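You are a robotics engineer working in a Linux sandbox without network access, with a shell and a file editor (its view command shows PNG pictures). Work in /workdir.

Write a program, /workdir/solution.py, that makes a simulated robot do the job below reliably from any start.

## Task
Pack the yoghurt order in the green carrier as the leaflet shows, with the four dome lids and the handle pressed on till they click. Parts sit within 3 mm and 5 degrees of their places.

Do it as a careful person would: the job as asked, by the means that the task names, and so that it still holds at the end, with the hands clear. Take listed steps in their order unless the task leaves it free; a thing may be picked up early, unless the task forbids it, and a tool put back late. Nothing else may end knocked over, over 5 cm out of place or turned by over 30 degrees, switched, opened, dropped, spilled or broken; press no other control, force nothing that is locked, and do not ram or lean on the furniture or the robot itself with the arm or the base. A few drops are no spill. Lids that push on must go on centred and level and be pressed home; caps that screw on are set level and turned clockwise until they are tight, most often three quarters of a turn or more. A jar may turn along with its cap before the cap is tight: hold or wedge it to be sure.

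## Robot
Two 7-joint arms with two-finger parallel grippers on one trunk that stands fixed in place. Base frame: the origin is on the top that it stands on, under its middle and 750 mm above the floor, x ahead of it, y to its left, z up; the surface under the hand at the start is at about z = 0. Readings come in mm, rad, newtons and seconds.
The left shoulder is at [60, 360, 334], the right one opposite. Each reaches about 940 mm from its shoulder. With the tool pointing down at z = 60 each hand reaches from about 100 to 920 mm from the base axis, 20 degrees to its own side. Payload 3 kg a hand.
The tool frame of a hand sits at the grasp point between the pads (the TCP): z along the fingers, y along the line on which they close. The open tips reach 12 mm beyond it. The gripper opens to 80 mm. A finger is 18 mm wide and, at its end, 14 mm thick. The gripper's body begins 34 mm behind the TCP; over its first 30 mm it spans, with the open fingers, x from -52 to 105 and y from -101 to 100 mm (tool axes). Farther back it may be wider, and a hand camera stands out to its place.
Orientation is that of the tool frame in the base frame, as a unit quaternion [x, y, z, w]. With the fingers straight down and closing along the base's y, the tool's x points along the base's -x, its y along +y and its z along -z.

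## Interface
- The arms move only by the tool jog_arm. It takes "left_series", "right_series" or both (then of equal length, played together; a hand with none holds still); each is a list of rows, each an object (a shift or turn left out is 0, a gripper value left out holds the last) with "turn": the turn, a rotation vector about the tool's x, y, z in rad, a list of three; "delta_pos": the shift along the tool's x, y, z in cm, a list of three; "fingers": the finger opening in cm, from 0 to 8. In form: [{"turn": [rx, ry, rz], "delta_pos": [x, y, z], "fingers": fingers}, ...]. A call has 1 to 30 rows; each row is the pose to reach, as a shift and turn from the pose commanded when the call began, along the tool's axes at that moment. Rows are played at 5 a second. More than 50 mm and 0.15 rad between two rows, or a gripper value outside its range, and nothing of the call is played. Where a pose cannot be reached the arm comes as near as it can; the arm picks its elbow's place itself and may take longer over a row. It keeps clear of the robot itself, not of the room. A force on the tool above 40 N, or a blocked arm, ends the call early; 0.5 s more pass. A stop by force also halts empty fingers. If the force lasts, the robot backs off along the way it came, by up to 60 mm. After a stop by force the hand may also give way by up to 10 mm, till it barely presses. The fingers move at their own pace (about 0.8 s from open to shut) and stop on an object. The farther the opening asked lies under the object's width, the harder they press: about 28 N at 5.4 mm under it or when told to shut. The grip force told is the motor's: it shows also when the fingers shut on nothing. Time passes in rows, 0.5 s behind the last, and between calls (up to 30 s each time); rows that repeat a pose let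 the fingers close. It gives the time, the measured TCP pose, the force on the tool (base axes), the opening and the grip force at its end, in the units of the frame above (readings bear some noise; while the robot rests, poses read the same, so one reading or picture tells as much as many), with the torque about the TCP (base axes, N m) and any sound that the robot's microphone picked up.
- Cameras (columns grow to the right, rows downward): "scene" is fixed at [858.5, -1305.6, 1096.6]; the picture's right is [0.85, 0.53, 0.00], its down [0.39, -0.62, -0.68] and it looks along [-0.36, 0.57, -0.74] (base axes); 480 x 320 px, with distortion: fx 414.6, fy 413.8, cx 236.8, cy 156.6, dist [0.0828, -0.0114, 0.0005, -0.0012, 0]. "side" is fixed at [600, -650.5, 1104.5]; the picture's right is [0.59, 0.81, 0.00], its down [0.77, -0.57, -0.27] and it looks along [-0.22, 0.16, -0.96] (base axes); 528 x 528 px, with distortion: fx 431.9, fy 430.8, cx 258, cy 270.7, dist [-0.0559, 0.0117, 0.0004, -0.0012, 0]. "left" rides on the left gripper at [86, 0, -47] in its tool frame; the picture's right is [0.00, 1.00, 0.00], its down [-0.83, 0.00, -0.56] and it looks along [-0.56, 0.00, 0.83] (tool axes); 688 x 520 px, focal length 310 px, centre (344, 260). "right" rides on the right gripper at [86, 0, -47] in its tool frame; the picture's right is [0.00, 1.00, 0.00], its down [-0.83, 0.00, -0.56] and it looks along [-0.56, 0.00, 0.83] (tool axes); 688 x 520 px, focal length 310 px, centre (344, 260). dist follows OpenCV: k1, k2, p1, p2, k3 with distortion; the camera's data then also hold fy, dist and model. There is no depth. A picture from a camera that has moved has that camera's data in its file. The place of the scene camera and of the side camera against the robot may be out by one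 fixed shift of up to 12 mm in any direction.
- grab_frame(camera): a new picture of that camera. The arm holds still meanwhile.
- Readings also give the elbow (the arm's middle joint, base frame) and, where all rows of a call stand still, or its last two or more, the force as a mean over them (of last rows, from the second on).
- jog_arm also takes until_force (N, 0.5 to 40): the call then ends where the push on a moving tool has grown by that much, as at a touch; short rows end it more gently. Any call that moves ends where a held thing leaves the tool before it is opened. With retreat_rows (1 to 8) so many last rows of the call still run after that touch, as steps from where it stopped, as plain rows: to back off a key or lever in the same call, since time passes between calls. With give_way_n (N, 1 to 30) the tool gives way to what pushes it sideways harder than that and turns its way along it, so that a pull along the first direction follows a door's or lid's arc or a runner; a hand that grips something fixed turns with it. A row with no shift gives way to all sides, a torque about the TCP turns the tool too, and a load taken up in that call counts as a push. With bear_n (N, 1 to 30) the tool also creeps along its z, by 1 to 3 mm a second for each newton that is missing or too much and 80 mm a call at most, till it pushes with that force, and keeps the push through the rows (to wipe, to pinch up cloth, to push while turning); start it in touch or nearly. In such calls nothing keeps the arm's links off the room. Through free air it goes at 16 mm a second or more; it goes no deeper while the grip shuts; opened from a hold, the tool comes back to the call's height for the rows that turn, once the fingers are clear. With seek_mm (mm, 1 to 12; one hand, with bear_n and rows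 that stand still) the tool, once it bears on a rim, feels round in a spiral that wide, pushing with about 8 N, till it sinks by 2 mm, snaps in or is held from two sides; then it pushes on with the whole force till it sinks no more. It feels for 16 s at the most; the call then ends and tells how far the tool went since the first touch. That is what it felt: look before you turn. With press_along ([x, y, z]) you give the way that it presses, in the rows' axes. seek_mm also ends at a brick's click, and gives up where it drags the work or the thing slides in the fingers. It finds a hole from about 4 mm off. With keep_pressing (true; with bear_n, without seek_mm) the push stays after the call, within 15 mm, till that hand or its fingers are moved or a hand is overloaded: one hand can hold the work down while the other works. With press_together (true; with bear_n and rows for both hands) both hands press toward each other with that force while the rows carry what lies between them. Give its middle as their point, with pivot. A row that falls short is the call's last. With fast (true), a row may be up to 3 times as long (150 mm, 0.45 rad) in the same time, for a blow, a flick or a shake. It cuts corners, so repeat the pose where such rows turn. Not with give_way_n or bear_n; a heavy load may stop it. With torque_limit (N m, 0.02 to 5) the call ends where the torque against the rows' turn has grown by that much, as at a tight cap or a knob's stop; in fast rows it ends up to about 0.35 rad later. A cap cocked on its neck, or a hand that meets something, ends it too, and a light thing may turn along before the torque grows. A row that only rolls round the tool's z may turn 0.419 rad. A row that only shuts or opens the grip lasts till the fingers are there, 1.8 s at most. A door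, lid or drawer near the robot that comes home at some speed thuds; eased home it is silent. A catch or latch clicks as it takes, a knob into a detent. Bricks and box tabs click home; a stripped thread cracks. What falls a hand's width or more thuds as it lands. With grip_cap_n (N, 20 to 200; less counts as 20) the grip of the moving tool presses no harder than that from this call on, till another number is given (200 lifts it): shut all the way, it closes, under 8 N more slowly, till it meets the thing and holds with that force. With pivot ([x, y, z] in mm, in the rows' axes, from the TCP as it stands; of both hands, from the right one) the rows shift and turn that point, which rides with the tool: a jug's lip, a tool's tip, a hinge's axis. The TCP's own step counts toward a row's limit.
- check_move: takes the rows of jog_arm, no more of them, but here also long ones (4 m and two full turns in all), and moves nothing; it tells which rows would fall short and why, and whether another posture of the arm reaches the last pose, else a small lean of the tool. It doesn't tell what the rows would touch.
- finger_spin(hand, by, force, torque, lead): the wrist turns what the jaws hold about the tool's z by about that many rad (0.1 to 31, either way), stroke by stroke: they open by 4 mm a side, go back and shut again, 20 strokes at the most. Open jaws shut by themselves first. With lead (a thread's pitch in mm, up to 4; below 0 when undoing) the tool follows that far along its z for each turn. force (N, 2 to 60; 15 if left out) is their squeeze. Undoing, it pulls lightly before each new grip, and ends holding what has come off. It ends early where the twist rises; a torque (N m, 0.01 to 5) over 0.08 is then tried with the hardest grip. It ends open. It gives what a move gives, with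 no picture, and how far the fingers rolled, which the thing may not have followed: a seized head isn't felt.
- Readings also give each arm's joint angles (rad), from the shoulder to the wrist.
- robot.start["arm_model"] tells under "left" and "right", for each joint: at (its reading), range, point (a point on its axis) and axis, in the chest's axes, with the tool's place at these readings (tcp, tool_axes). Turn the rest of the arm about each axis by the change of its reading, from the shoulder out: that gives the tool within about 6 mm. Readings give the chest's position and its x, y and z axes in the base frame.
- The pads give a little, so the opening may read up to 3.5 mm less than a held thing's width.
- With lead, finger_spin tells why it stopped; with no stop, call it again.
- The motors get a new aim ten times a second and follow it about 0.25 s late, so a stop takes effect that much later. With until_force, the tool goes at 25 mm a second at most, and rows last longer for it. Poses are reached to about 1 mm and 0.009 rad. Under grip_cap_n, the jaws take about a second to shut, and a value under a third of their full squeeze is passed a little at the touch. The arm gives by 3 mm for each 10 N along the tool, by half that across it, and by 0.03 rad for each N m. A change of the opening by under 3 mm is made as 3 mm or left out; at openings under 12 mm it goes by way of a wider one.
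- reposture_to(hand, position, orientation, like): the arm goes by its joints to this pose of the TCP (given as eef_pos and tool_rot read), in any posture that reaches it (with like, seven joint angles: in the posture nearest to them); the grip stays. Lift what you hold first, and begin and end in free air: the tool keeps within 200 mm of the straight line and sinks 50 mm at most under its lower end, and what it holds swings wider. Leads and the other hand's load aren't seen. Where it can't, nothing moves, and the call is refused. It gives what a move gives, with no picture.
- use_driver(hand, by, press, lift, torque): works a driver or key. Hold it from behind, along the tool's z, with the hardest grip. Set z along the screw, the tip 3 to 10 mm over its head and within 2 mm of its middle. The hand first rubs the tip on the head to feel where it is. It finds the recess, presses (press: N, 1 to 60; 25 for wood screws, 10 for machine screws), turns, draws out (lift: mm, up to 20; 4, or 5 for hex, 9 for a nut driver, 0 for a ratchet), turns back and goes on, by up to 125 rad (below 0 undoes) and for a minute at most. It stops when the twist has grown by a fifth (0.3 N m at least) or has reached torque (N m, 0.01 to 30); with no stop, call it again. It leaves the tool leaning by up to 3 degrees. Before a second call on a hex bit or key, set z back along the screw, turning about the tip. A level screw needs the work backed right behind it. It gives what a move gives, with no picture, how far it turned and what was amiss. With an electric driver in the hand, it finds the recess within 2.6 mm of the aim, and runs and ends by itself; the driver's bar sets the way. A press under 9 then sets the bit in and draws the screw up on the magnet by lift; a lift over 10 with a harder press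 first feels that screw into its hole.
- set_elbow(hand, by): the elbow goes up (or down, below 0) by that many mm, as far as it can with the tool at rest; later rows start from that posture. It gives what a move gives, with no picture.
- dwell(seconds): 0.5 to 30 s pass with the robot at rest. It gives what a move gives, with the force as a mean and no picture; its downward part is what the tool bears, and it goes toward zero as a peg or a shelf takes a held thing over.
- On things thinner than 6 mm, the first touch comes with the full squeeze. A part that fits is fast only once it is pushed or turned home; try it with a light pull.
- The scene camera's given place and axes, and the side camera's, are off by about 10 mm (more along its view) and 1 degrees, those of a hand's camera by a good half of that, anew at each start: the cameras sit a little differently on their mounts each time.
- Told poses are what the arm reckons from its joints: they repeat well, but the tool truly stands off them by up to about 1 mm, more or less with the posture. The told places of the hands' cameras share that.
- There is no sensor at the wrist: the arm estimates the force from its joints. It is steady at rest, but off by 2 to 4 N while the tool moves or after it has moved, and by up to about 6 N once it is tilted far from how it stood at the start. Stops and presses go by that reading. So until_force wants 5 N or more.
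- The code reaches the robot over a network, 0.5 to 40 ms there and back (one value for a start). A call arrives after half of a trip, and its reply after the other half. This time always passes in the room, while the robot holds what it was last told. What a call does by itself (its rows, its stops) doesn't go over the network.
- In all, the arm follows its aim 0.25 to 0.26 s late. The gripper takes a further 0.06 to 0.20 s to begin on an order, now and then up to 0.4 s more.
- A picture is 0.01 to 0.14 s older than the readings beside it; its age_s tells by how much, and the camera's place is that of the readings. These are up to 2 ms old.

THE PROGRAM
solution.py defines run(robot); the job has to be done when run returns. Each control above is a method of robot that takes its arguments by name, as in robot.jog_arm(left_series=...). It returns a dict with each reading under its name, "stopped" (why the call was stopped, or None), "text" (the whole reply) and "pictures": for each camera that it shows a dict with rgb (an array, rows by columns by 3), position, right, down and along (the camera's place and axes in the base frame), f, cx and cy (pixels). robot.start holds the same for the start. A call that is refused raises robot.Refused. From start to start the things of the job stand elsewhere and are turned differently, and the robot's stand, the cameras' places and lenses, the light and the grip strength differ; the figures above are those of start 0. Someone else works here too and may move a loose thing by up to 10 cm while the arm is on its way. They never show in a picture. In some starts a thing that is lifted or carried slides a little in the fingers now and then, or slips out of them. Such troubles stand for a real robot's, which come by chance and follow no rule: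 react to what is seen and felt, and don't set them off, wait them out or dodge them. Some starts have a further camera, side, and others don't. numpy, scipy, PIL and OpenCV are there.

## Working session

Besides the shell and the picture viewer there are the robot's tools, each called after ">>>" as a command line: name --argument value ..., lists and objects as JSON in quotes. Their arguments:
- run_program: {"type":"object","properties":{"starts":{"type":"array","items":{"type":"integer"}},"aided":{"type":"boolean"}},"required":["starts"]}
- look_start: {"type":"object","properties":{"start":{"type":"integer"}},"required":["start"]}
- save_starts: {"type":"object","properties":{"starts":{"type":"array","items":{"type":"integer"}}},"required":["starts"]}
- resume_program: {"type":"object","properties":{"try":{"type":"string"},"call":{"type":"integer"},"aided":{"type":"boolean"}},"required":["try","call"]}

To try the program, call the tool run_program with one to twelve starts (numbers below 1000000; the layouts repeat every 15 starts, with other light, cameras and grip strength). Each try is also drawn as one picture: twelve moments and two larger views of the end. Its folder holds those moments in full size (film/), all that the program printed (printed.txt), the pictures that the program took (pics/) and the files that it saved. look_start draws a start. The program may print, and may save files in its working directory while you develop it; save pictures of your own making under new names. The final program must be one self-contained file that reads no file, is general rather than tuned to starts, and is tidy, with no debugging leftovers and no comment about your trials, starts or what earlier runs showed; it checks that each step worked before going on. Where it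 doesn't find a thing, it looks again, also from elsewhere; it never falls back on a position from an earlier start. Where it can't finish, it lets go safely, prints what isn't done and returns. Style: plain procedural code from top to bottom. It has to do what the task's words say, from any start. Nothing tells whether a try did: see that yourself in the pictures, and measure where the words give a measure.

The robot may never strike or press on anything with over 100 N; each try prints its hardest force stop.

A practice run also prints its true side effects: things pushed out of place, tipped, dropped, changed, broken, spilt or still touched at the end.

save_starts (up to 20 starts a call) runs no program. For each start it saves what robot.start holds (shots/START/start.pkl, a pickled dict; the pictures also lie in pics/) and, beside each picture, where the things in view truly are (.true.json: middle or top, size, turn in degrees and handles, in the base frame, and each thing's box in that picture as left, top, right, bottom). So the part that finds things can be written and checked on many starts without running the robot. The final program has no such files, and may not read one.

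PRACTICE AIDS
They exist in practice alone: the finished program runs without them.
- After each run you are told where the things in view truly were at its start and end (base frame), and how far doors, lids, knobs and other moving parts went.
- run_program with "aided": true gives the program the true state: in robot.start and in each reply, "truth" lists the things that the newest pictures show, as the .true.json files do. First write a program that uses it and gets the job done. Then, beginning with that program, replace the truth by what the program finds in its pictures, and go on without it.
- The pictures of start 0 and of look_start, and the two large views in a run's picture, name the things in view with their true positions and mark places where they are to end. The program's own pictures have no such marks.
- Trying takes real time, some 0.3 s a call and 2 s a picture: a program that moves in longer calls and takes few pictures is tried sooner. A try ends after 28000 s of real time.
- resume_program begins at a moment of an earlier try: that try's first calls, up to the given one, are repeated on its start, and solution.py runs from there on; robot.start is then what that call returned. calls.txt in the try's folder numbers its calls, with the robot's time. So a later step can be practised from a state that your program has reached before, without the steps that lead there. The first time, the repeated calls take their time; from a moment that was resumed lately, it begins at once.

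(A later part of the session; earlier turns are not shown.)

>>> run_program --starts '[1022,1023,1024,1025,1026,1027,1028,1029,1030,1031,1032,1033]' --aided false

```text
start 1022: the program ran to its end; ended at 743 s after 439 calls; force stops 0; side effects: none; picture: runs/036_start1022/film.png
truly, at the start (base frame, mm): pot carrier middle [363.0, -426.0, 25.0], turned 160.0 degrees; yoghurt pot middle [145.0, -615.0, 25.0], turned -79.0 degrees; granola tub middle [343.0, -197.0, 19.0], turned 76.0 degrees; birch spoon middle [266.0, -212.0, 62.0], turned 93.0 degrees; yoghurt pot middle [241.0, -811.0, 38.0], turned -28.0 degrees; berry tub middle [504.0, -236.0, 19.0], turned 112.0 degrees; birch spoon middle [263.0, -162.0, 62.0], turned 93.0 degrees; yoghurt pot middle [356.0, -637.0, 38.0], turned 111.0 degrees; granola tub middle [517.0, -28.0, 16.0], turned 166.0 degrees; birch spoon middle [261.0, -112.0, 62.0], turned 93.0 degrees; yoghurt pot middle [363.0, -735.0, 38.0], turned 173.0 degrees; berry tub middle [355.0, -94.0, 19.0], turned -119.0 degrees; birch spoon middle [258.0, -62.0, 62.0], turned 93.0 degrees; honey portion middle [351.0, -1.0, 31.0], turned -79.0 degrees; honey portion middle [429.0, -199.0, 31.0], turned 39.0 degrees; dome lid middle [472.0, -617.0, 20.0], turned 93.0 degrees
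truly, at the end (base frame, mm): pot carrier middle [365.0, -428.0, 25.0], turned 160.0 degrees; yoghurt pot middle [423.0, -401.0, 42.0], turned -34.0 degrees; granola tub middle [339.0, -371.0, 75.0], turned 43.0 degrees; birch spoon middle [479.0, -411.0, 64.0], turned 160.0 degrees; yoghurt pot middle [339.0, -371.0, 42.0], turned 35.0 degrees; berry tub middle [308.0, -456.0, 75.0], turned 74.0 degrees; birch spoon middle [442.0, -515.0, 64.0], turned -20.0 degrees; yoghurt pot middle [392.0, -486.0, 42.0], turned 132.0 degrees; granola tub middle [392.0, -486.0, 75.0], turned 118.0 degrees; birch spoon middle [290.0, -341.0, 64.0], turned 160.0 degrees; yoghurt pot middle [308.0, -455.0, 42.0], turned 165.0 degrees; berry tub middle [423.0, -401.0, 75.0], turned -170.0 degrees; birch spoon middle [252.0, -444.0, 64.0], turned -20.0 degrees; honey portion middle [461.0, -462.0, 43.0], turned -157.0 degrees; honey portion middle [271.0, -393.0, 43.0], turned -3.0 degrees; dome lid middle [392.0, -486.0, 80.0], turned 104.0 degrees
The order is packed.

start 1023: the program ran to its end; ended at 698 s after 424 calls; force stops 0; side effects: none; picture: runs/036_start1023/film.png
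truly, at the start (base frame, mm): pot carrier middle [316.0, -489.0, 25.0], turned 176.0 degrees; yoghurt pot middle [230.0, -647.0, 38.0], turned 90.0 degrees; granola tub middle [508.0, -351.0, 19.0], turned 178.0 degrees; birch spoon middle [269.0, -232.0, 62.0], turned 90.0 degrees; yoghurt pot middle [196.0, -741.0, 38.0], turned 30.0 degrees; berry tub middle [345.0, -253.0, 19.0], turned 37.0 degrees; birch spoon middle [269.0, -182.0, 62.0], turned 90.0 degrees; yoghurt pot middle [309.0, -631.0, 38.0], turned -80.0 degrees; granola tub middle [332.0, 0.0, 16.0], turned 1.0 degrees; birch spoon middle [268.0, -132.0, 62.0], turned 90.0 degrees; yoghurt pot middle [359.0, -758.0, 38.0], turned -9.0 degrees; berry tub middle [523.0, -120.0, 17.0], turned 34.0 degrees; birch spoon middle [268.0, -82.0, 62.0], turned 90.0 degrees; honey portion middle [341.0, -93.0, 31.0], turned -74.0 degrees; honey portion middle [467.0, 22.0, 17.0], turned -178.0 degrees; dome lid middle [525.0, -534.0, 18.0], turned -67.0 degrees
truly, at the end (base frame, mm): pot carrier middle [317.0, -490.0, 25.0], turned 176.0 degrees; yoghurt pot middle [359.0, -537.0, 42.0], turned 119.0 degrees; granola tub middle [360.0, -537.0, 75.0], turned 144.0 degrees; birch spoon middle [213.0, -537.0, 64.0], turned -5.0 degrees; yoghurt pot middle [365.0, -449.0, 42.0], turned 70.0 degrees; berry tub middle [365.0, -448.0, 75.0], turned -9.0 degrees; birch spoon middle [414.0, -552.0, 64.0], turned -5.0 degrees; yoghurt pot middle [269.0, -532.0, 42.0], turned -79.0 degrees; granola tub middle [277.0, -441.0, 75.0], turned -63.0 degrees; birch spoon middle [423.0, -443.0, 64.0], turned -3.0 degrees; yoghurt pot middle [276.0, -442.0, 42.0], turned 22.0 degrees; berry tub middle [269.0, -532.0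, 75.0], turned -32.0 degrees; birch spoon middle [221.0, -427.0, 64.0], turned -4.0 degrees; honey portion middle [216.0, -482.0, 43.0], turned -120.0 degrees; honey portion middle [417.0, -497.0, 43.0], turned -102.0 degrees; dome lid middle [359.0, -537.0, 80.0], turned -69.0 degrees
The order is packed.

start 1024: the program ran to its end; ended at 816 s after 469 calls; force stops 0; side effects: none; picture: runs/036_start1024/film.png
truly, at the start (base frame, mm): pot carrier middle [323.0, -461.0, 25.0], turned 90.0 degrees; yoghurt pot middle [127.0, -837.0, 25.0], turned -81.0 degrees; granola tub middle [482.0, -520.0, 19.0], turned -93.0 degrees; birch spoon middle [275.0, -246.0, 62.0], turned 90.0 degrees; yoghurt pot middle [273.0, -910.0, 35.0], turned -176.0 degrees; berry tub middle [480.0, -376.0, 19.0], turned 123.0 degrees; birch spoon middle [275.0, -196.0, 62.0], turned 90.0 degrees; yoghurt pot middle [361.0, -652.0, 38.0], turned 87.0 degrees; granola tub middle [468.0, -52.0, 19.0], turned -143.0 degrees; birch spoon middle [275.0, -146.0, 62.0], turned 90.0 degrees; yoghurt pot middle [354.0, -740.0, 38.0], turned -62.0 degrees; berry tub middle [475.0, -245.0, 19.0], turned -21.0 degrees; birch spoon middle [276.0, -96.0, 62.0], turned 90.0 degrees; honey portion middle [350.0, -54.0, 31.0], turned 110.0 degrees; honey portion middle [384.0, -288.0, 31.0], turned 113.0 degrees; dome lid middle [524.0, -667.0, 18.0], turned 70.0 degrees
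truly, at the end (base frame, mm): pot carrier middle [323.0, -460.0, 25.0], turned 90.0 degrees; yoghurt pot middle [367.0, -505.0, 42.0], turned -92.0 degrees; granola tub middle [276.0, -505.0, 75.0], turned -91.0 degrees; birch spoon middle [269.0, -359.0, 64.0], turned 91.0 degrees; yoghurt pot middle [277.0, -414.0, 42.0], turned 170.0 degrees; berry tub middle [366.0, -505.0, 75.0], turned 106.0 degrees; birch spoon middle [377.0, -359.0, 64.0], turned 90.0 degrees; yoghurt pot middle [367.0, -415.0, 42.0], turned 115.0 degrees; granola tub middle [367.0, -415.0, 75.0], turned 171.0 degrees; birch spoon middle [377.0, -561.0, 64.0], turned 89.0 degrees; yoghurt pot middle [277.0, -505.0, 42.0], turned -42.0 degrees; berry tub middle [277.0, -414.0, 75.0], turned -40.0 degrees; birch spoon middle [265.0, -561.0, 64.0], turned -90.0 degrees; honey portion middle [321.0, -561.0, 43.0], turned -28.0 degrees; honey portion middle [323.0, -358.0, 43.0], turned 69.0 degrees; dome lid middle [277.0, -414.0, 80.0], turned 76.0 degrees
The order is packed.

start 1025: the program ran to its end; ended at 744 s after 435 calls; force stops 0; side effects: none; picture: runs/036_start1025/film.png
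truly, at the start (base frame, mm): pot carrier middle [370.0, -500.0, 25.0], turned 90.0 degrees; yoghurt pot middle [233.0, -564.0, 38.0], turned -69.0 degrees; granola tub middle [420.0, -300.0, 19.0], turned 90.0 degrees; birch spoon middle [320.0, -285.0, 62.0], turned 90.0 degrees; yoghurt pot middle [288.0, -821.0, 38.0], turned 101.0 degrees; berry tub middle [494.0, -245.0, 19.0], turned 170.0 degrees; birch spoon middle [320.0, -235.0, 62.0], turned 90.0 degrees; yoghurt pot middle [534.0, -500.0, 38.0], turned 71.0 degrees; granola tub middle [508.0, -56.0, 17.0], turned 148.0 degrees; birch spoon middle [320.0, -185.0, 62.0], turned 90.0 degrees; yoghurt pot middle [376.0, -779.0, 38.0], turned 85.0 degrees; berry tub middle [520.0, -402.0, 19.0], turned -43.0 degrees; birch spoon middle [320.0, -135.0, 62.0], turned 90.0 degrees; honey portion middle [390.0, -69.0, 31.0], turned -67.0 degrees; honey portion middle [501.0, -143.0, 31.0], turned 178.0 degrees; dome lid middle [515.0, -657.0, 20.0], turned -62.0 degrees
truly, at the end (base frame, mm): pot carrier middle [370.0, -500.0, 25.0], turned 90.0 degrees; yoghurt pot middle [415.0, -544.0, 42.0], turned -62.0 degrees; granola tub middle [325.0, -544.0, 75.0], turned 54.0 degrees; birch spoon middle [424.0, -601.0, 64.0], turned 90.0 degrees; yoghurt pot middle [415.0, -454.0, 42.0], turned 143.0 degrees; berry tub middle [415.0, -544.0, 75.0], turned 128.0 degrees; birch spoon middle [315.0, -601.0, 64.0], turned 90.0 degrees; yoghurt pot middle [324.0, -455.0, 42.0], turned 67.0 degrees; granola tub middle [414.0, -454.0, 75.0], turned 86.0 degrees; birch spoon middle [425.0, -398.0, 64.0], turned 89.0 degrees; yoghurt pot middle [326.0, -544.0, 42.0], turned 96.0 degrees; berry tub middle [324.0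, -455.0, 75.0], turned -59.0 degrees; birch spoon middle [315.0, -399.0, 64.0], turned 91.0 degrees; honey portion middle [371.0, -601.0, 43.0], turned -170.0 degrees; honey portion middle [370.0, -399.0, 43.0], turned 137.0 degrees; dome lid middle [324.0, -455.0, 80.0], turned -56.0 degrees
The order is packed.

start 1026: the program ran to its end; ended at 755 s after 454 calls; force stops 0; side effects: none; picture: runs/036_start1026/film.png
truly, at the start (base frame, mm): pot carrier middle [447.0, -455.0, 25.0], turned -4.0 degrees; yoghurt pot middle [273.0, -812.0, 38.0], turned -109.0 degrees; granola tub middle [564.0, -216.0, 16.0], turned -106.0 degrees; birch spoon middle [308.0, -288.0, 62.0], turned 91.0 degrees; yoghurt pot middle [255.0, -529.0, 38.0], turned -88.0 degrees; berry tub middle [564.0, -308.0, 16.0], turned 120.0 degrees; birch spoon middle [307.0, -238.0, 62.0], turned 91.0 degrees; yoghurt pot middle [373.0, -610.0, 38.0], turned -135.0 degrees; granola tub middle [385.0, -210.0, 19.0], turned -126.0 degrees; birch spoon middle [307.0, -188.0, 62.0], turned 91.0 degrees; yoghurt pot middle [377.0, -714.0, 38.0], turned -48.0 degrees; berry tub middle [552.0, -53.0, 16.0], turned -72.0 degrees; birch spoon middle [307.0, -138.0, 62.0], turned 91.0 degrees; honey portion middle [374.0, -78.0, 31.0], turned -172.0 degrees; honey portion middle [467.0, -143.0, 31.0], turned 94.0 degrees; dome lid middle [487.0, -638.0, 20.0], turned 99.0 degrees
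truly, at the end (base frame, mm): pot carrier middle [446.0, -455.0, 25.0], turned -4.0 degrees; yoghurt pot middle [405.0, -406.0, 42.0], turned -33.0 degrees; granola tub middle [406.0, -406.0, 75.0], turned -130.0 degrees; birch spoon middle [341.0, -500.0, 64.0], turned -4.0 degrees; yoghurt pot middle [488.0, -503.0, 42.0], turned -59.0 degrees; berry tub middle [495.0, -413.0, 75.0], turned -171.0 degrees; birch spoon middle [542.0, -518.0, 64.0], turned -4.0 degrees; yoghurt pot middle [397.0, -496.0, 42.0], turned -128.0 degrees; granola tub middle [489.0, -504.0, 75.0], turned -165.0 degrees; birch spoon middle [551.0, -408.0, 64.0], turned -5.0 degrees; yoghurt pot middle [495.0, -413.0, 42.0], turned -9.0 degrees; berry tub middle [396.0, -496.0, 75.0], turned -134.0 degrees; birch spoon middle [350.0, -392.0, 64.0], turned -4.0 degrees; honey portion middle [546.0, -462.0, 43.0], turned 176.0 degrees; honey portion middle [345.0, -447.0, 43.0], turned 58.0 degrees; dome lid middle [495.0, -413.0, 80.0], turned 119.0 degrees
The order is packed.

start 1027: the program ran to its end; ended at 733 s after 437 calls; force stops 0; side effects: none; picture: runs/036_start1027/film.png
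truly, at the start (base frame, mm): pot carrier middle [360.0, -453.0, 25.0], turned 92.0 degrees; yoghurt pot middle [231.0, -620.0, 38.0], turned -75.0 degrees; granola tub middle [421.0, -36.0, 19.0], turned 67.0 degrees; birch spoon middle [303.0, -240.0, 62.0], turned 92.0 degrees; yoghurt pot middle [317.0, -795.0, 38.0], turned -98.0 degrees; berry tub middle [524.0, -281.0, 19.0], turned -55.0 degrees; birch spoon middle [302.0, -190.0, 62.0], turned 92.0 degrees; yoghurt pot middle [359.0, -684.0, 38.0], turned -5.0 degrees; granola tub middle [454.0, -129.0, 19.0], turned 89.0 degrees; birch spoon middle [300.0, -140.0, 62.0], turned 92.0 degrees; yoghurt pot middle [509.0, -527.0, 38.0], turned -12.0 degrees; berry tub middle [498.0, -413.0, 19.0], turned -103.0 degrees; birch spoon middle [299.0, -90.0, 62.0], turned 92.0 degrees; honey portion middle [585.0, -122.0, 17.0], turned 93.0 degrees; honey portion middle [512.0, -41.0, 31.0], turned -162.0 degrees; dome lid middle [527.0, -634.0, 20.0], turned -167.0 degrees
truly, at the end (base frame, mm): pot carrier middle [360.0, -453.0, 25.0], turned 92.0 degrees; yoghurt pot middle [407.0, -498.0, 42.0], turned -67.0 degrees; granola tub middle [315.0, -500.0, 75.0], turned 5.0 degrees; birch spoon middle [412.0, -351.0, 64.0], turned 92.0 degrees; yoghurt pot middle [316.0, -500.0, 42.0], turned -74.0 degrees; berry tub middle [407.0, -497.0, 75.0], turned -84.0 degrees; birch spoon middle [308.0, -556.0, 64.0], turned 92.0 degrees; yoghurt pot middle [404.0, -407.0, 42.0], turned 30.0 degrees; granola tub middle [405.0, -407.0, 75.0], turned 43.0 degrees; birch spoon middle [418.0, -552.0, 64.0], turned 92.0 degrees; yoghurt pot middle [313.0, -410.0, 42.0], turned -13.0 degrees; berry tub middle [312.0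, -410.0, 75.0], turned -102.0 degrees; birch spoon middle [300.0, -355.0, 64.0], turned 92.0 degrees; honey portion middle [363.0, -554.0, 43.0], turned -95.0 degrees; honey portion middle [357.0, -353.0, 43.0], turned -124.0 degrees; dome lid middle [316.0, -500.0, 80.0], turned -175.0 degrees
The order is packed.

start 1028: the program ran to its end; ended at 749 s after 424 calls; force stops 0; side effects: none; picture: runs/036_start1028/film.png
truly, at the start (base frame, mm): pot carrier middle [308.0, -452.0, 25.0], turned 90.0 degrees; yoghurt pot middle [175.0, -676.0, 38.0], turned -43.0 degrees; granola tub middle [500.0, -165.0, 19.0], turned 173.0 degrees; birch spoon middle [258.0, -237.0, 62.0], turned 90.0 degrees; yoghurt pot middle [250.0, -880.0, 38.0], turned -115.0 degrees; berry tub middle [507.0, -395.0, 18.0], turned 138.0 degrees; birch spoon middle [257.0, -187.0, 62.0], turned 90.0 degrees; yoghurt pot middle [367.0, -625.0, 38.0], turned -179.0 degrees; granola tub middle [372.0, -272.0, 19.0], turned -114.0 degrees; birch spoon middle [257.0, -137.0, 62.0], turned 90.0 degrees; yoghurt pot middle [302.0, -790.0, 38.0], turned -7.0 degrees; berry tub middle [332.0, -54.0, 19.0], turned -142.0 degrees; birch spoon middle [257.0, -87.0, 62.0], turned 90.0 degrees; honey portion middle [467.0, -58.0, 31.0], turned 73.0 degrees; honey portion middle [483.0, -317.0, 31.0], turned -159.0 degrees; dome lid middle [443.0, -744.0, 20.0], turned 46.0 degrees
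truly, at the end (base frame, mm): pot carrier middle [311.0, -452.0, 25.0], turned 90.0 degrees; yoghurt pot middle [266.0, -498.0, 42.0], turned -8.0 degrees; granola tub middle [265.0, -498.0, 75.0], turned 138.0 degrees; birch spoon middle [257.0, -351.0, 64.0], turned 90.0 degrees; yoghurt pot middle [357.0, -407.0, 42.0], turned -64.0 degrees; berry tub middle [356.0, -498.0, 75.0], turned 151.0 degrees; birch spoon middle [366.0, -554.0, 64.0], turned 90.0 degrees; yoghurt pot middle [356.0, -498.0, 42.0], turned -153.0 degrees; granola tub middle [357.0, -407.0, 75.0], turned 137.0 degrees; birch spoon middle [367.0, -352.0, 64.0], turned 89.0 degrees; yoghurt pot middle [267.0, -408.0, 42.0], turned -24.0 degrees; berry tub middle [267.0, -409.0, 75.0], turned 160.0 degrees; birch spoon middle [257.0, -553.0, 64.0], turned -90.0 degrees; honey portion middle [311.0, -554.0, 43.0], turned -47.0 degrees; honey portion middle [313.0, -352.0, 43.0], turned -161.0 degrees; dome lid middle [266.0, -498.0, 80.0], turned 54.0 degrees
The order is packed.

start 1029: the program ran to its end; ended at 788 s after 457 calls; force stops 0; side effects: none; picture: runs/036_start1029/film.png
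truly, at the start (base frame, mm): pot carrier middle [320.0, -450.0, 25.0], turned 90.0 degrees; yoghurt pot middle [230.0, -650.0, 38.0], turned 90.0 degrees; granola tub middle [473.0, -384.0, 19.0], turned 130.0 degrees; birch spoon middle [270.0, -235.0, 62.0], turned 90.0 degrees; yoghurt pot middle [145.0, -733.0, 34.0], turned -90.0 degrees; berry tub middle [489.0, -216.0, 19.0], turned -25.0 degrees; birch spoon middle [270.0, -185.0, 62.0], turned 90.0 degrees; yoghurt pot middle [370.0, -684.0, 38.0], turned -15.0 degrees; granola tub middle [363.0, -216.0, 19.0], turned 15.0 degrees; birch spoon middle [270.0, -135.0, 62.0], turned 90.0 degrees; yoghurt pot middle [332.0, -765.0, 38.0], turned 96.0 degrees; berry tub middle [528.0, -96.0, 16.0], turned -76.0 degrees; birch spoon middle [270.0, -85.0, 62.0], turned 90.0 degrees; honey portion middle [415.0, -36.0, 31.0], turned 59.0 degrees; honey portion middle [472.0, -17.0, 31.0], turned 2.0 degrees; dome lid middle [527.0, -561.0, 17.0], turned 36.0 degrees
truly, at the end (base frame, mm): pot carrier middle [320.0, -448.0, 25.0], turned 90.0 degrees; yoghurt pot middle [276.0, -492.0, 42.0], turned 120.0 degrees; granola tub middle [276.0, -492.0, 75.0], turned 69.0 degrees; birch spoon middle [265.0, -347.0, 64.0], turned 90.0 degrees; yoghurt pot middle [365.0, -492.0, 42.0], turned 10.0 degrees; berry tub middle [364.0, -492.0, 75.0], turned -57.0 degrees; birch spoon middle [375.0, -550.0, 64.0], turned 90.0 degrees; yoghurt pot middle [365.0, -402.0, 42.0], turned 39.0 degrees; granola tub middle [365.0, -402.0, 75.0], turned -20.0 degrees; birch spoon middle [375.0, -347.0, 64.0], turned 89.0 degrees; yoghurt pot middle [276.0, -404.0, 42.0], turned 140.0 degrees; berry tub middle [276.0, -403.0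, 75.0], turned -114.0 degrees; birch spoon middle [265.0, -549.0, 64.0], turned -90.0 degrees; honey portion middle [320.0, -347.0, 43.0], turned -4.0 degrees; honey portion middle [320.0, -549.0, 43.0], turned -126.0 degrees; dome lid middle [276.0, -404.0, 80.0], turned 51.0 degrees
The order is packed.

start 1030: the program ran to its end; ended at 730 s after 435 calls; force stops 0; side effects: none; picture: runs/036_start1030/film.png
truly, at the start (base frame, mm): pot carrier middle [395.0, -460.0, 25.0], turned 170.0 degrees; yoghurt pot middle [172.0, -652.0, 38.0], turned 107.0 degrees; granola tub middle [331.0, -257.0, 19.0], turned 60.0 degrees; birch spoon middle [259.0, -243.0, 62.0], turned 90.0 degrees; yoghurt pot middle [193.0, -558.0, 38.0], turned 83.0 degrees; berry tub middle [437.0, -278.0, 19.0], turned -172.0 degrees; birch spoon middle [259.0, -193.0, 62.0], turned 90.0 degrees; yoghurt pot middle [361.0, -644.0, 38.0], turned -22.0 degrees; granola tub middle [372.0, -110.0, 19.0], turned -169.0 degrees; birch spoon middle [258.0, -143.0, 62.0], turned 90.0 degrees; yoghurt pot middle [370.0, -753.0, 38.0], turned 98.0 degrees; berry tub middle [512.0, -10.0, 16.0], turned 43.0 degrees; birch spoon middle [258.0, -93.0, 62.0], turned 90.0 degrees; honey portion middle [547.0, -227.0, 17.0], turned 90.0 degrees; honey portion middle [418.0, 20.0, 17.0], turned 6.0 degrees; dome lid middle [484.0, -653.0, 20.0], turned -4.0 degrees
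truly, at the end (base frame, mm): pot carrier middle [396.0, -461.0, 25.0], turned 170.0 degrees; yoghurt pot middle [448.0, -425.0, 42.0], turned 161.0 degrees; granola tub middle [431.0, -515.0, 75.0], turned 9.0 degrees; birch spoon middle [485.0, -534.0, 64.0], turned -10.0 degrees; yoghurt pot middle [431.0, -514.0, 42.0], turned 116.0 degrees; berry tub middle [449.0, -425.0, 75.0], turned 163.0 degrees; birch spoon middle [505.0, -427.0, 64.0], turned -12.0 degrees; yoghurt pot middle [344.0, -498.0, 42.0], turned -25.0 degrees; granola tub middle [359.0, -410.0, 75.0], turned 147.0 degrees; birch spoon middle [286.0, -497.0, 64.0], turned -10.0 degrees; yoghurt pot middle [360.0, -409.0, 42.0], turned 94.0 degrees; berry tub middle [343.0, -498.0, 75.0], turned -13.0 degrees; birch spoon middle [306.0, -389.0, 64.0], turned -10.0 degrees; honey portion middle [495.0, -480.0, 43.0], turned -125.0 degrees; honey portion middle [296.0, -443.0, 43.0], turned 151.0 degrees; dome lid middle [448.0, -425.0, 80.0], turned 37.0 degrees
The order is packed.

start 1031: the program ran to its end; ended at 909 s after 522 calls; force stops 0; side effects: none; picture: runs/036_start1031/film.png
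truly, at the start (base frame, mm): pot carrier middle [362.0, -483.0, 25.0], turned 90.0 degrees; yoghurt pot middle [219.0, -460.0, 38.0], turned 24.0 degrees; granola tub middle [413.0, -283.0, 19.0], turned 90.0 degrees; birch spoon middle [314.0, -267.0, 62.0], turned 90.0 degrees; yoghurt pot middle [248.0, -743.0, 38.0], turned -138.0 degrees; berry tub middle [516.0, -351.0, 19.0], turned -35.0 degrees; birch spoon middle [314.0, -217.0, 62.0], turned 90.0 degrees; yoghurt pot middle [363.0, -668.0, 38.0], turned -170.0 degrees; granola tub middle [425.0, -185.0, 19.0], turned 43.0 degrees; birch spoon middle [314.0, -167.0, 62.0], turned 90.0 degrees; yoghurt pot middle [570.0, -723.0, 35.0], turned -27.0 degrees; berry tub middle [506.0, -192.0, 19.0], turned 90.0 degrees; birch spoon middle [315.0, -117.0, 62.0], turned 90.0 degrees; honey portion middle [388.0, -89.0, 31.0], turned -143.0 degrees; honey portion middle [534.0, -127.0, 31.0], turned 68.0 degrees; dome lid middle [546.0, -521.0, 20.0], turned -9.0 degrees
truly, at the end (base frame, mm): pot carrier middle [361.0, -483.0, 25.0], turned 90.0 degrees; yoghurt pot middle [406.0, -527.0, 42.0], turned 35.0 degrees; granola tub middle [316.0, -526.0, 75.0], turned 41.0 degrees; birch spoon middle [305.0, -583.0, 64.0], turned 90.0 degrees; yoghurt pot middle [317.0, -527.0, 42.0], turned -117.0 degrees; berry tub middle [315.0, -437.0, 75.0], turned -61.0 degrees; birch spoon middle [416.0, -381.0, 64.0], turned 90.0 degrees; yoghurt pot middle [406.0, -438.0, 42.0], turned -134.0 degrees; granola tub middle [406.0, -437.0, 75.0], turned 31.0 degrees; birch spoon middle [418.0, -584.0, 64.0], turned 90.0 degrees; yoghurt pot middle [316.0, -438.0, 42.0], turned -73.0 degrees; berry tub middle [406.0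, -526.0, 75.0], turned 36.0 degrees; birch spoon middle [308.0, -381.0, 64.0], turned 90.0 degrees; honey portion middle [361.0, -381.0, 43.0], turned 163.0 degrees; honey portion middle [361.0, -584.0, 43.0], turned -34.0 degrees; dome lid middle [317.0, -527.0, 80.0], turned -51.0 degrees
The lid has slipped out of the fingers.
The order is packed.

start 1032: the program ran to its end; ended at 764 s after 452 calls; force stops 0; side effects: none; picture: runs/036_start1032/film.png
truly, at the start (base frame, mm): pot carrier middle [370.0, -509.0, 25.0], turned 90.0 degrees; yoghurt pot middle [123.0, -515.0, 30.0], turned 93.0 degrees; granola tub middle [550.0, -509.0, 19.0], turned -92.0 degrees; birch spoon middle [319.0, -294.0, 62.0], turned 90.0 degrees; yoghurt pot middle [247.0, -689.0, 38.0], turned 107.0 degrees; berry tub middle [539.0, -326.0, 19.0], turned 138.0 degrees; birch spoon middle [319.0, -244.0, 62.0], turned 90.0 degrees; yoghurt pot middle [414.0, -696.0, 38.0], turned 105.0 degrees; granola tub middle [433.0, -294.0, 19.0], turned 62.0 degrees; birch spoon middle [319.0, -194.0, 62.0], turned 90.0 degrees; yoghurt pot middle [416.0, -799.0, 38.0], turned -36.0 degrees; berry tub middle [563.0, -210.0, 19.0], turned 123.0 degrees; birch spoon middle [319.0, -144.0, 62.0], turned 90.0 degrees; honey portion middle [541.0, -34.0, 17.0], turned 0.0 degrees; honey portion middle [390.0, -109.0, 31.0], turned -25.0 degrees; dome lid middle [513.0, -650.0, 20.0], turned -139.0 degrees
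truly, at the end (base frame, mm): pot carrier middle [370.0, -509.0, 25.0], turned 90.0 degrees; yoghurt pot middle [325.0, -465.0, 42.0], turned 102.0 degrees; granola tub middle [414.0, -465.0, 75.0], turned 129.0 degrees; birch spoon middle [426.0, -408.0, 64.0], turned 90.0 degrees; yoghurt pot middle [414.0, -464.0, 42.0], turned 160.0 degrees; berry tub middle [325.0, -465.0, 75.0], turned 116.0 degrees; birch spoon middle [425.0, -610.0, 64.0], turned 90.0 degrees; yoghurt pot middle [415.0, -554.0, 42.0], turned 120.0 degrees; granola tub middle [324.0, -554.0, 75.0], turned 28.0 degrees; birch spoon middle [316.0, -611.0, 64.0], turned 91.0 degrees; yoghurt pot middle [325.0, -555.0, 42.0], turned -27.0 degrees; berry tub middle [415.0, -553.0, 75.0], turned 84.0 degrees; birch spoon middle [313.0, -409.0, 64.0], turned 90.0 degrees; honey portion middle [371.0, -610.0, 43.0], turned 22.0 degrees; honey portion middle [369.0, -408.0, 43.0], turned -75.0 degrees; dome lid middle [325.0, -465.0, 80.0], turned -147.0 degrees
The order is packed.

start 1033: the program ran to its end; ended at 713 s after 416 calls; force stops 0; side effects: none; picture: runs/036_start1033/film.png
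truly, at the start (base frame, mm): pot carrier middle [318.0, -455.0, 25.0], turned 90.0 degrees; yoghurt pot middle [193.0, -735.0, 38.0], turned 68.0 degrees; granola tub middle [367.0, -255.0, 19.0], turned 90.0 degrees; birch spoon middle [267.0, -241.0, 62.0], turned 90.0 degrees; yoghurt pot middle [277.0, -852.0, 38.0], turned -96.0 degrees; berry tub middle [505.0, -326.0, 19.0], turned -86.0 degrees; birch spoon middle [267.0, -191.0, 62.0], turned 90.0 degrees; yoghurt pot middle [323.0, -655.0, 38.0], turned 90.0 degrees; granola tub middle [392.0, -6.0, 16.0], turned 41.0 degrees; birch spoon middle [267.0, -141.0, 62.0], turned 90.0 degrees; yoghurt pot middle [342.0, -744.0, 38.0], turned -150.0 degrees; berry tub middle [495.0, -46.0, 19.0], turned -51.0 degrees; birch spoon middle [267.0, -91.0, 62.0], turned 90.0 degrees; honey portion middle [461.0, -242.0, 31.0], turned 18.0 degrees; honey portion middle [312.0, 17.0, 17.0], turned -177.0 degrees; dome lid middle [469.0, -464.0, 20.0], turned -121.0 degrees
truly, at the end (base frame, mm): pot carrier middle [319.0, -457.0, 25.0], turned 90.0 degrees; yoghurt pot middle [364.0, -502.0, 42.0], turned 108.0 degrees; granola tub middle [364.0, -413.0, 75.0], turned 58.0 degrees; birch spoon middle [374.0, -558.0, 64.0], turned 91.0 degrees; yoghurt pot middle [274.0, -502.0, 42.0], turned -67.0 degrees; berry tub middle [364.0, -503.0, 75.0], turned -118.0 degrees; birch spoon middle [374.0, -356.0, 64.0], turned 90.0 degrees; yoghurt pot middle [364.0, -412.0, 42.0], turned 122.0 degrees; granola tub middle [273.0, -502.0, 75.0], turned -5.0 degrees; birch spoon middle [262.0, -356.0, 64.0], turned 90.0 degrees; yoghurt pot middle [274.0, -412.0, 42.0], turned -141.0 degrees; berry tub middle [273.0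, -412.0, 75.0], turned -101.0 degrees; birch spoon middle [264.0, -558.0, 64.0], turned 89.0 degrees; honey portion middle [319.0, -356.0, 43.0], turned -1.0 degrees; honey portion middle [319.0, -557.0, 43.0], turned -128.0 degrees; dome lid middle [274.0, -412.0, 80.0], turned -117.0 degrees
The order is packed.
```

```bash
cd /workdir && cat dev/t80.py; ls runs/036_start1022; python3 - <<'E'
import glob,cv2,numpy as np
ims=[]
for d in sorted(glob.glob('runs/036_start*')):
    f=sorted(glob.glob(d+'/pics/*right.png'))[-1]
    im=cv2.imread(f)[130:400,190:500]
    im=cv2.resize(im,None,fx=1.55,fy=1.55,interpolation=cv2.INTER_CUBIC)
    cv2.putText(im,d[-4:],(4,22),0,.8,(0,255,255),2);ims.append(im)
cv2.imwrite('pics/end036.png',np.vstack([np.hstack(ims[i:i+4]) for i in (0,4,8)]))
E
```

```text
# end deviations from transcribed true end positions; carrier yaw refined within its rounding
import numpy as np,sys
SEATS=[(45*i,45*j) for i in(1,-1) for j in(1,-1)]+[(101,0),(-101,0)]+[(101*i,55*j) for i in(1,-1) for j in(1,-1)]
for l in sys.stdin:
    a=[float(x) for x in l.split()];n,cx,cy,yaw=a[:4];P=np.array(a[4:]).reshape(-1,2)-[cx,cy]
    r=np.radians(yaw);Q=P@np.array([[np.cos(r),-np.sin(r)],[np.sin(r),np.cos(r)]])
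    e=np.linalg.norm(Q[:,None]-np.array(SEATS),axis=2).min(1)
    print(int(n),len(P),'worst %.1f'%e.max(),'berry ok',all(Q[[4,10]].prod(1)>0),'granola ok',all(Q[[1,7]].prod(1)<0))
calls.txt
film
film.png
pics
printed.txt
solution.py
```

View /workdir/pics/end036.png

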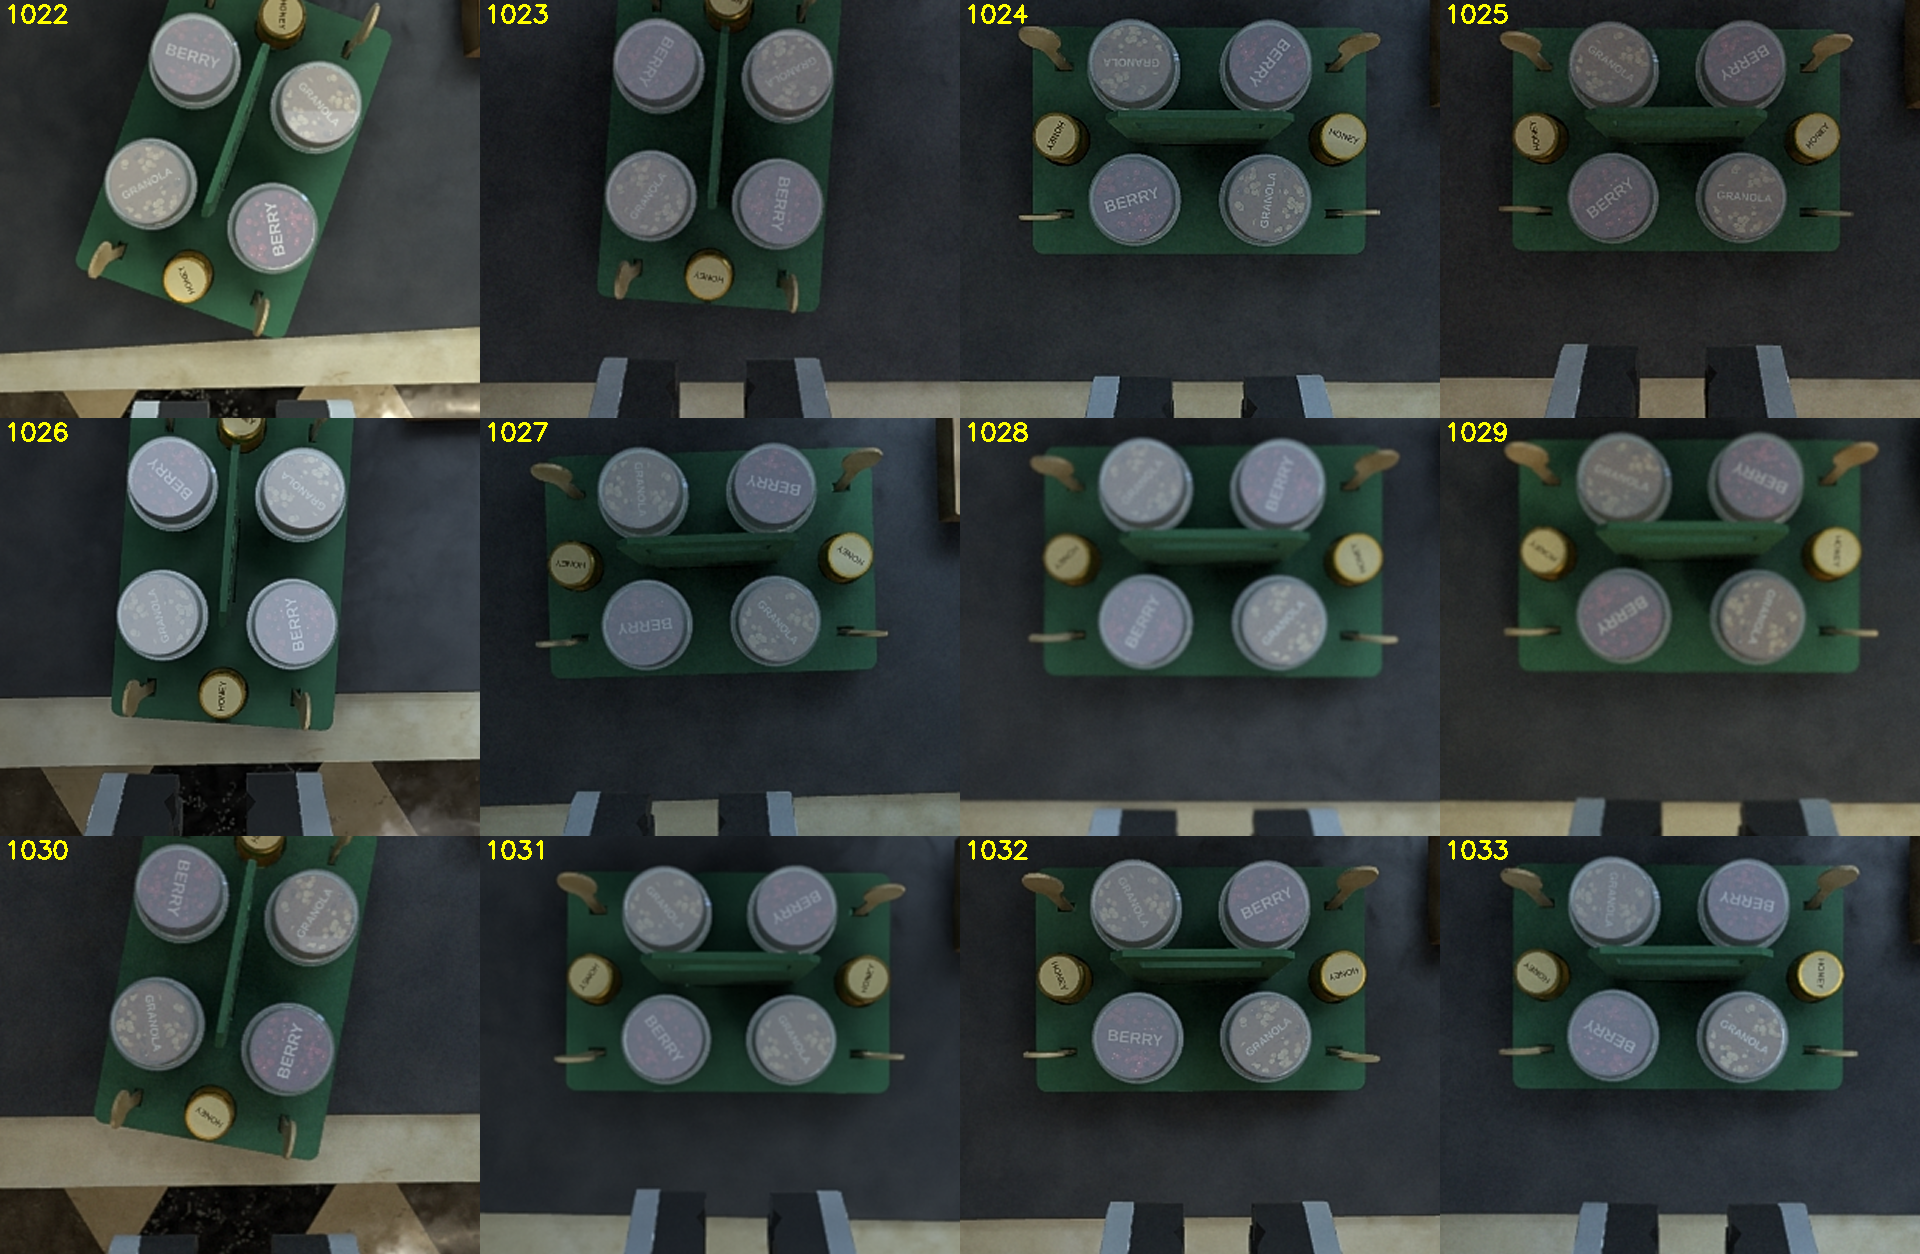

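```bash
cd /workdir && python3 dev/t80.py <<'E'
1022 365 -428 160 423 -401 339 -371 479 -411 339 -371 308 -456 442 -515 392 -486 392 -486 290 -341 308 -455 423 -401 252 -444 461 -462 271 -393 392 -486
1023 317 -490 176 359 -537 360 -537 213 -537 365 -449 365 -448 414 -552 269 -532 277 -441 423 -443 276 -442 269 -532 221 -427 216 -482 417 -497 359 -537
1024 323 -460 90 367 -505 276 -505 269 -359 277 -414 366 -505 377 -359 367 -415 367 -415 377 -561 277 -505 277 -414 265 -561 321 -561 323 -358 277 -414
1025 370 -500 90 415 -544 325 -544 424 -601 415 -454 415 -544 315 -601 324 -455 414 -454 425 -398 326 -544 324 -455 315 -399 371 -601 370 -399 324 -455
1026 446 -455 -4 405 -406 406 -406 341 -500 488 -503 495 -413 542 -518 397 -496 489 -504 551 -408 495 -413 396 -496 350 -392 546 -462 345 -447 495 -413
1027 360 -453 92 407 -498 315 -500 412 -351 316 -500 407 -497 308 -556 404 -407 405 -407 418 -552 313 -410 312 -410 300 -355 363 -554 357 -353 316 -500
1028 311 -452 90 266 -498 265 -498 257 -351 357 -407 356 -498 366 -554 356 -498 357 -407 367 -352 267 -408 267 -409 257 -553 311 -554 313 -352 266 -498
1029 320 -448 90 276 -492 276 -492 265 -347 365 -492 364 -492 375 -550 365 -402 365 -402 375 -347 276 -404 276 -403 265 -549 320 -347 320 -549 276 -404
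1030 396 -461 170 448 -425 431 -515 485 -534 431 -514 449 -425 505 -427 344 -498 359 -410 286 -497 360 -409 343 -498 306 -389 495 -480 296 -443 448 -425
1031 361 -483 90 406 -527 316 -526 305 -583 317 -527 315 -437 416 -381 406 -438 406 -437 418 -584 316 -438 406 -526 308 -381 361 -381 361 -584 317 -527
1032 370 -509 90 325 -465 414 -465 426 -408 414 -464 325 -465 425 -610 415 -554 324 -554 316 -611 325 -555 415 -553 313 -409 371 -610 369 -408 325 -465
1033 319 -457 90 364 -502 364 -413 374 -558 274 -502 364 -503 374 -356 364 -412 273 -502 262 -356 274 -412 273 -412 264 -558 319 -356 319 -557 274 -412
E
cp solution.py dev/final_b.py; rm -rf /tmp/src_b; cp -r src /tmp/src_b
```

```text
1022 15 worst 1.3 berry ok True granola ok True
1023 15 worst 2.0 berry ok True granola ok True
1024 15 worst 3.0 berry ok True granola ok True
1025 15 worst 1.4 berry ok True granola ok True
1026 15 worst 2.9 berry ok True granola ok True
1027 15 worst 1.8 berry ok True granola ok True
1028 15 worst 2.2 berry ok True granola ok True
1029 15 worst 1.4 berry ok True granola ok True
1030 15 worst 2.6 berry ok True granola ok True
1031 15 worst 2.2 berry ok True granola ok True
1032 15 worst 2.2 berry ok True granola ok True
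1033 15 worst 2.0 berry ok True granola ok True
```

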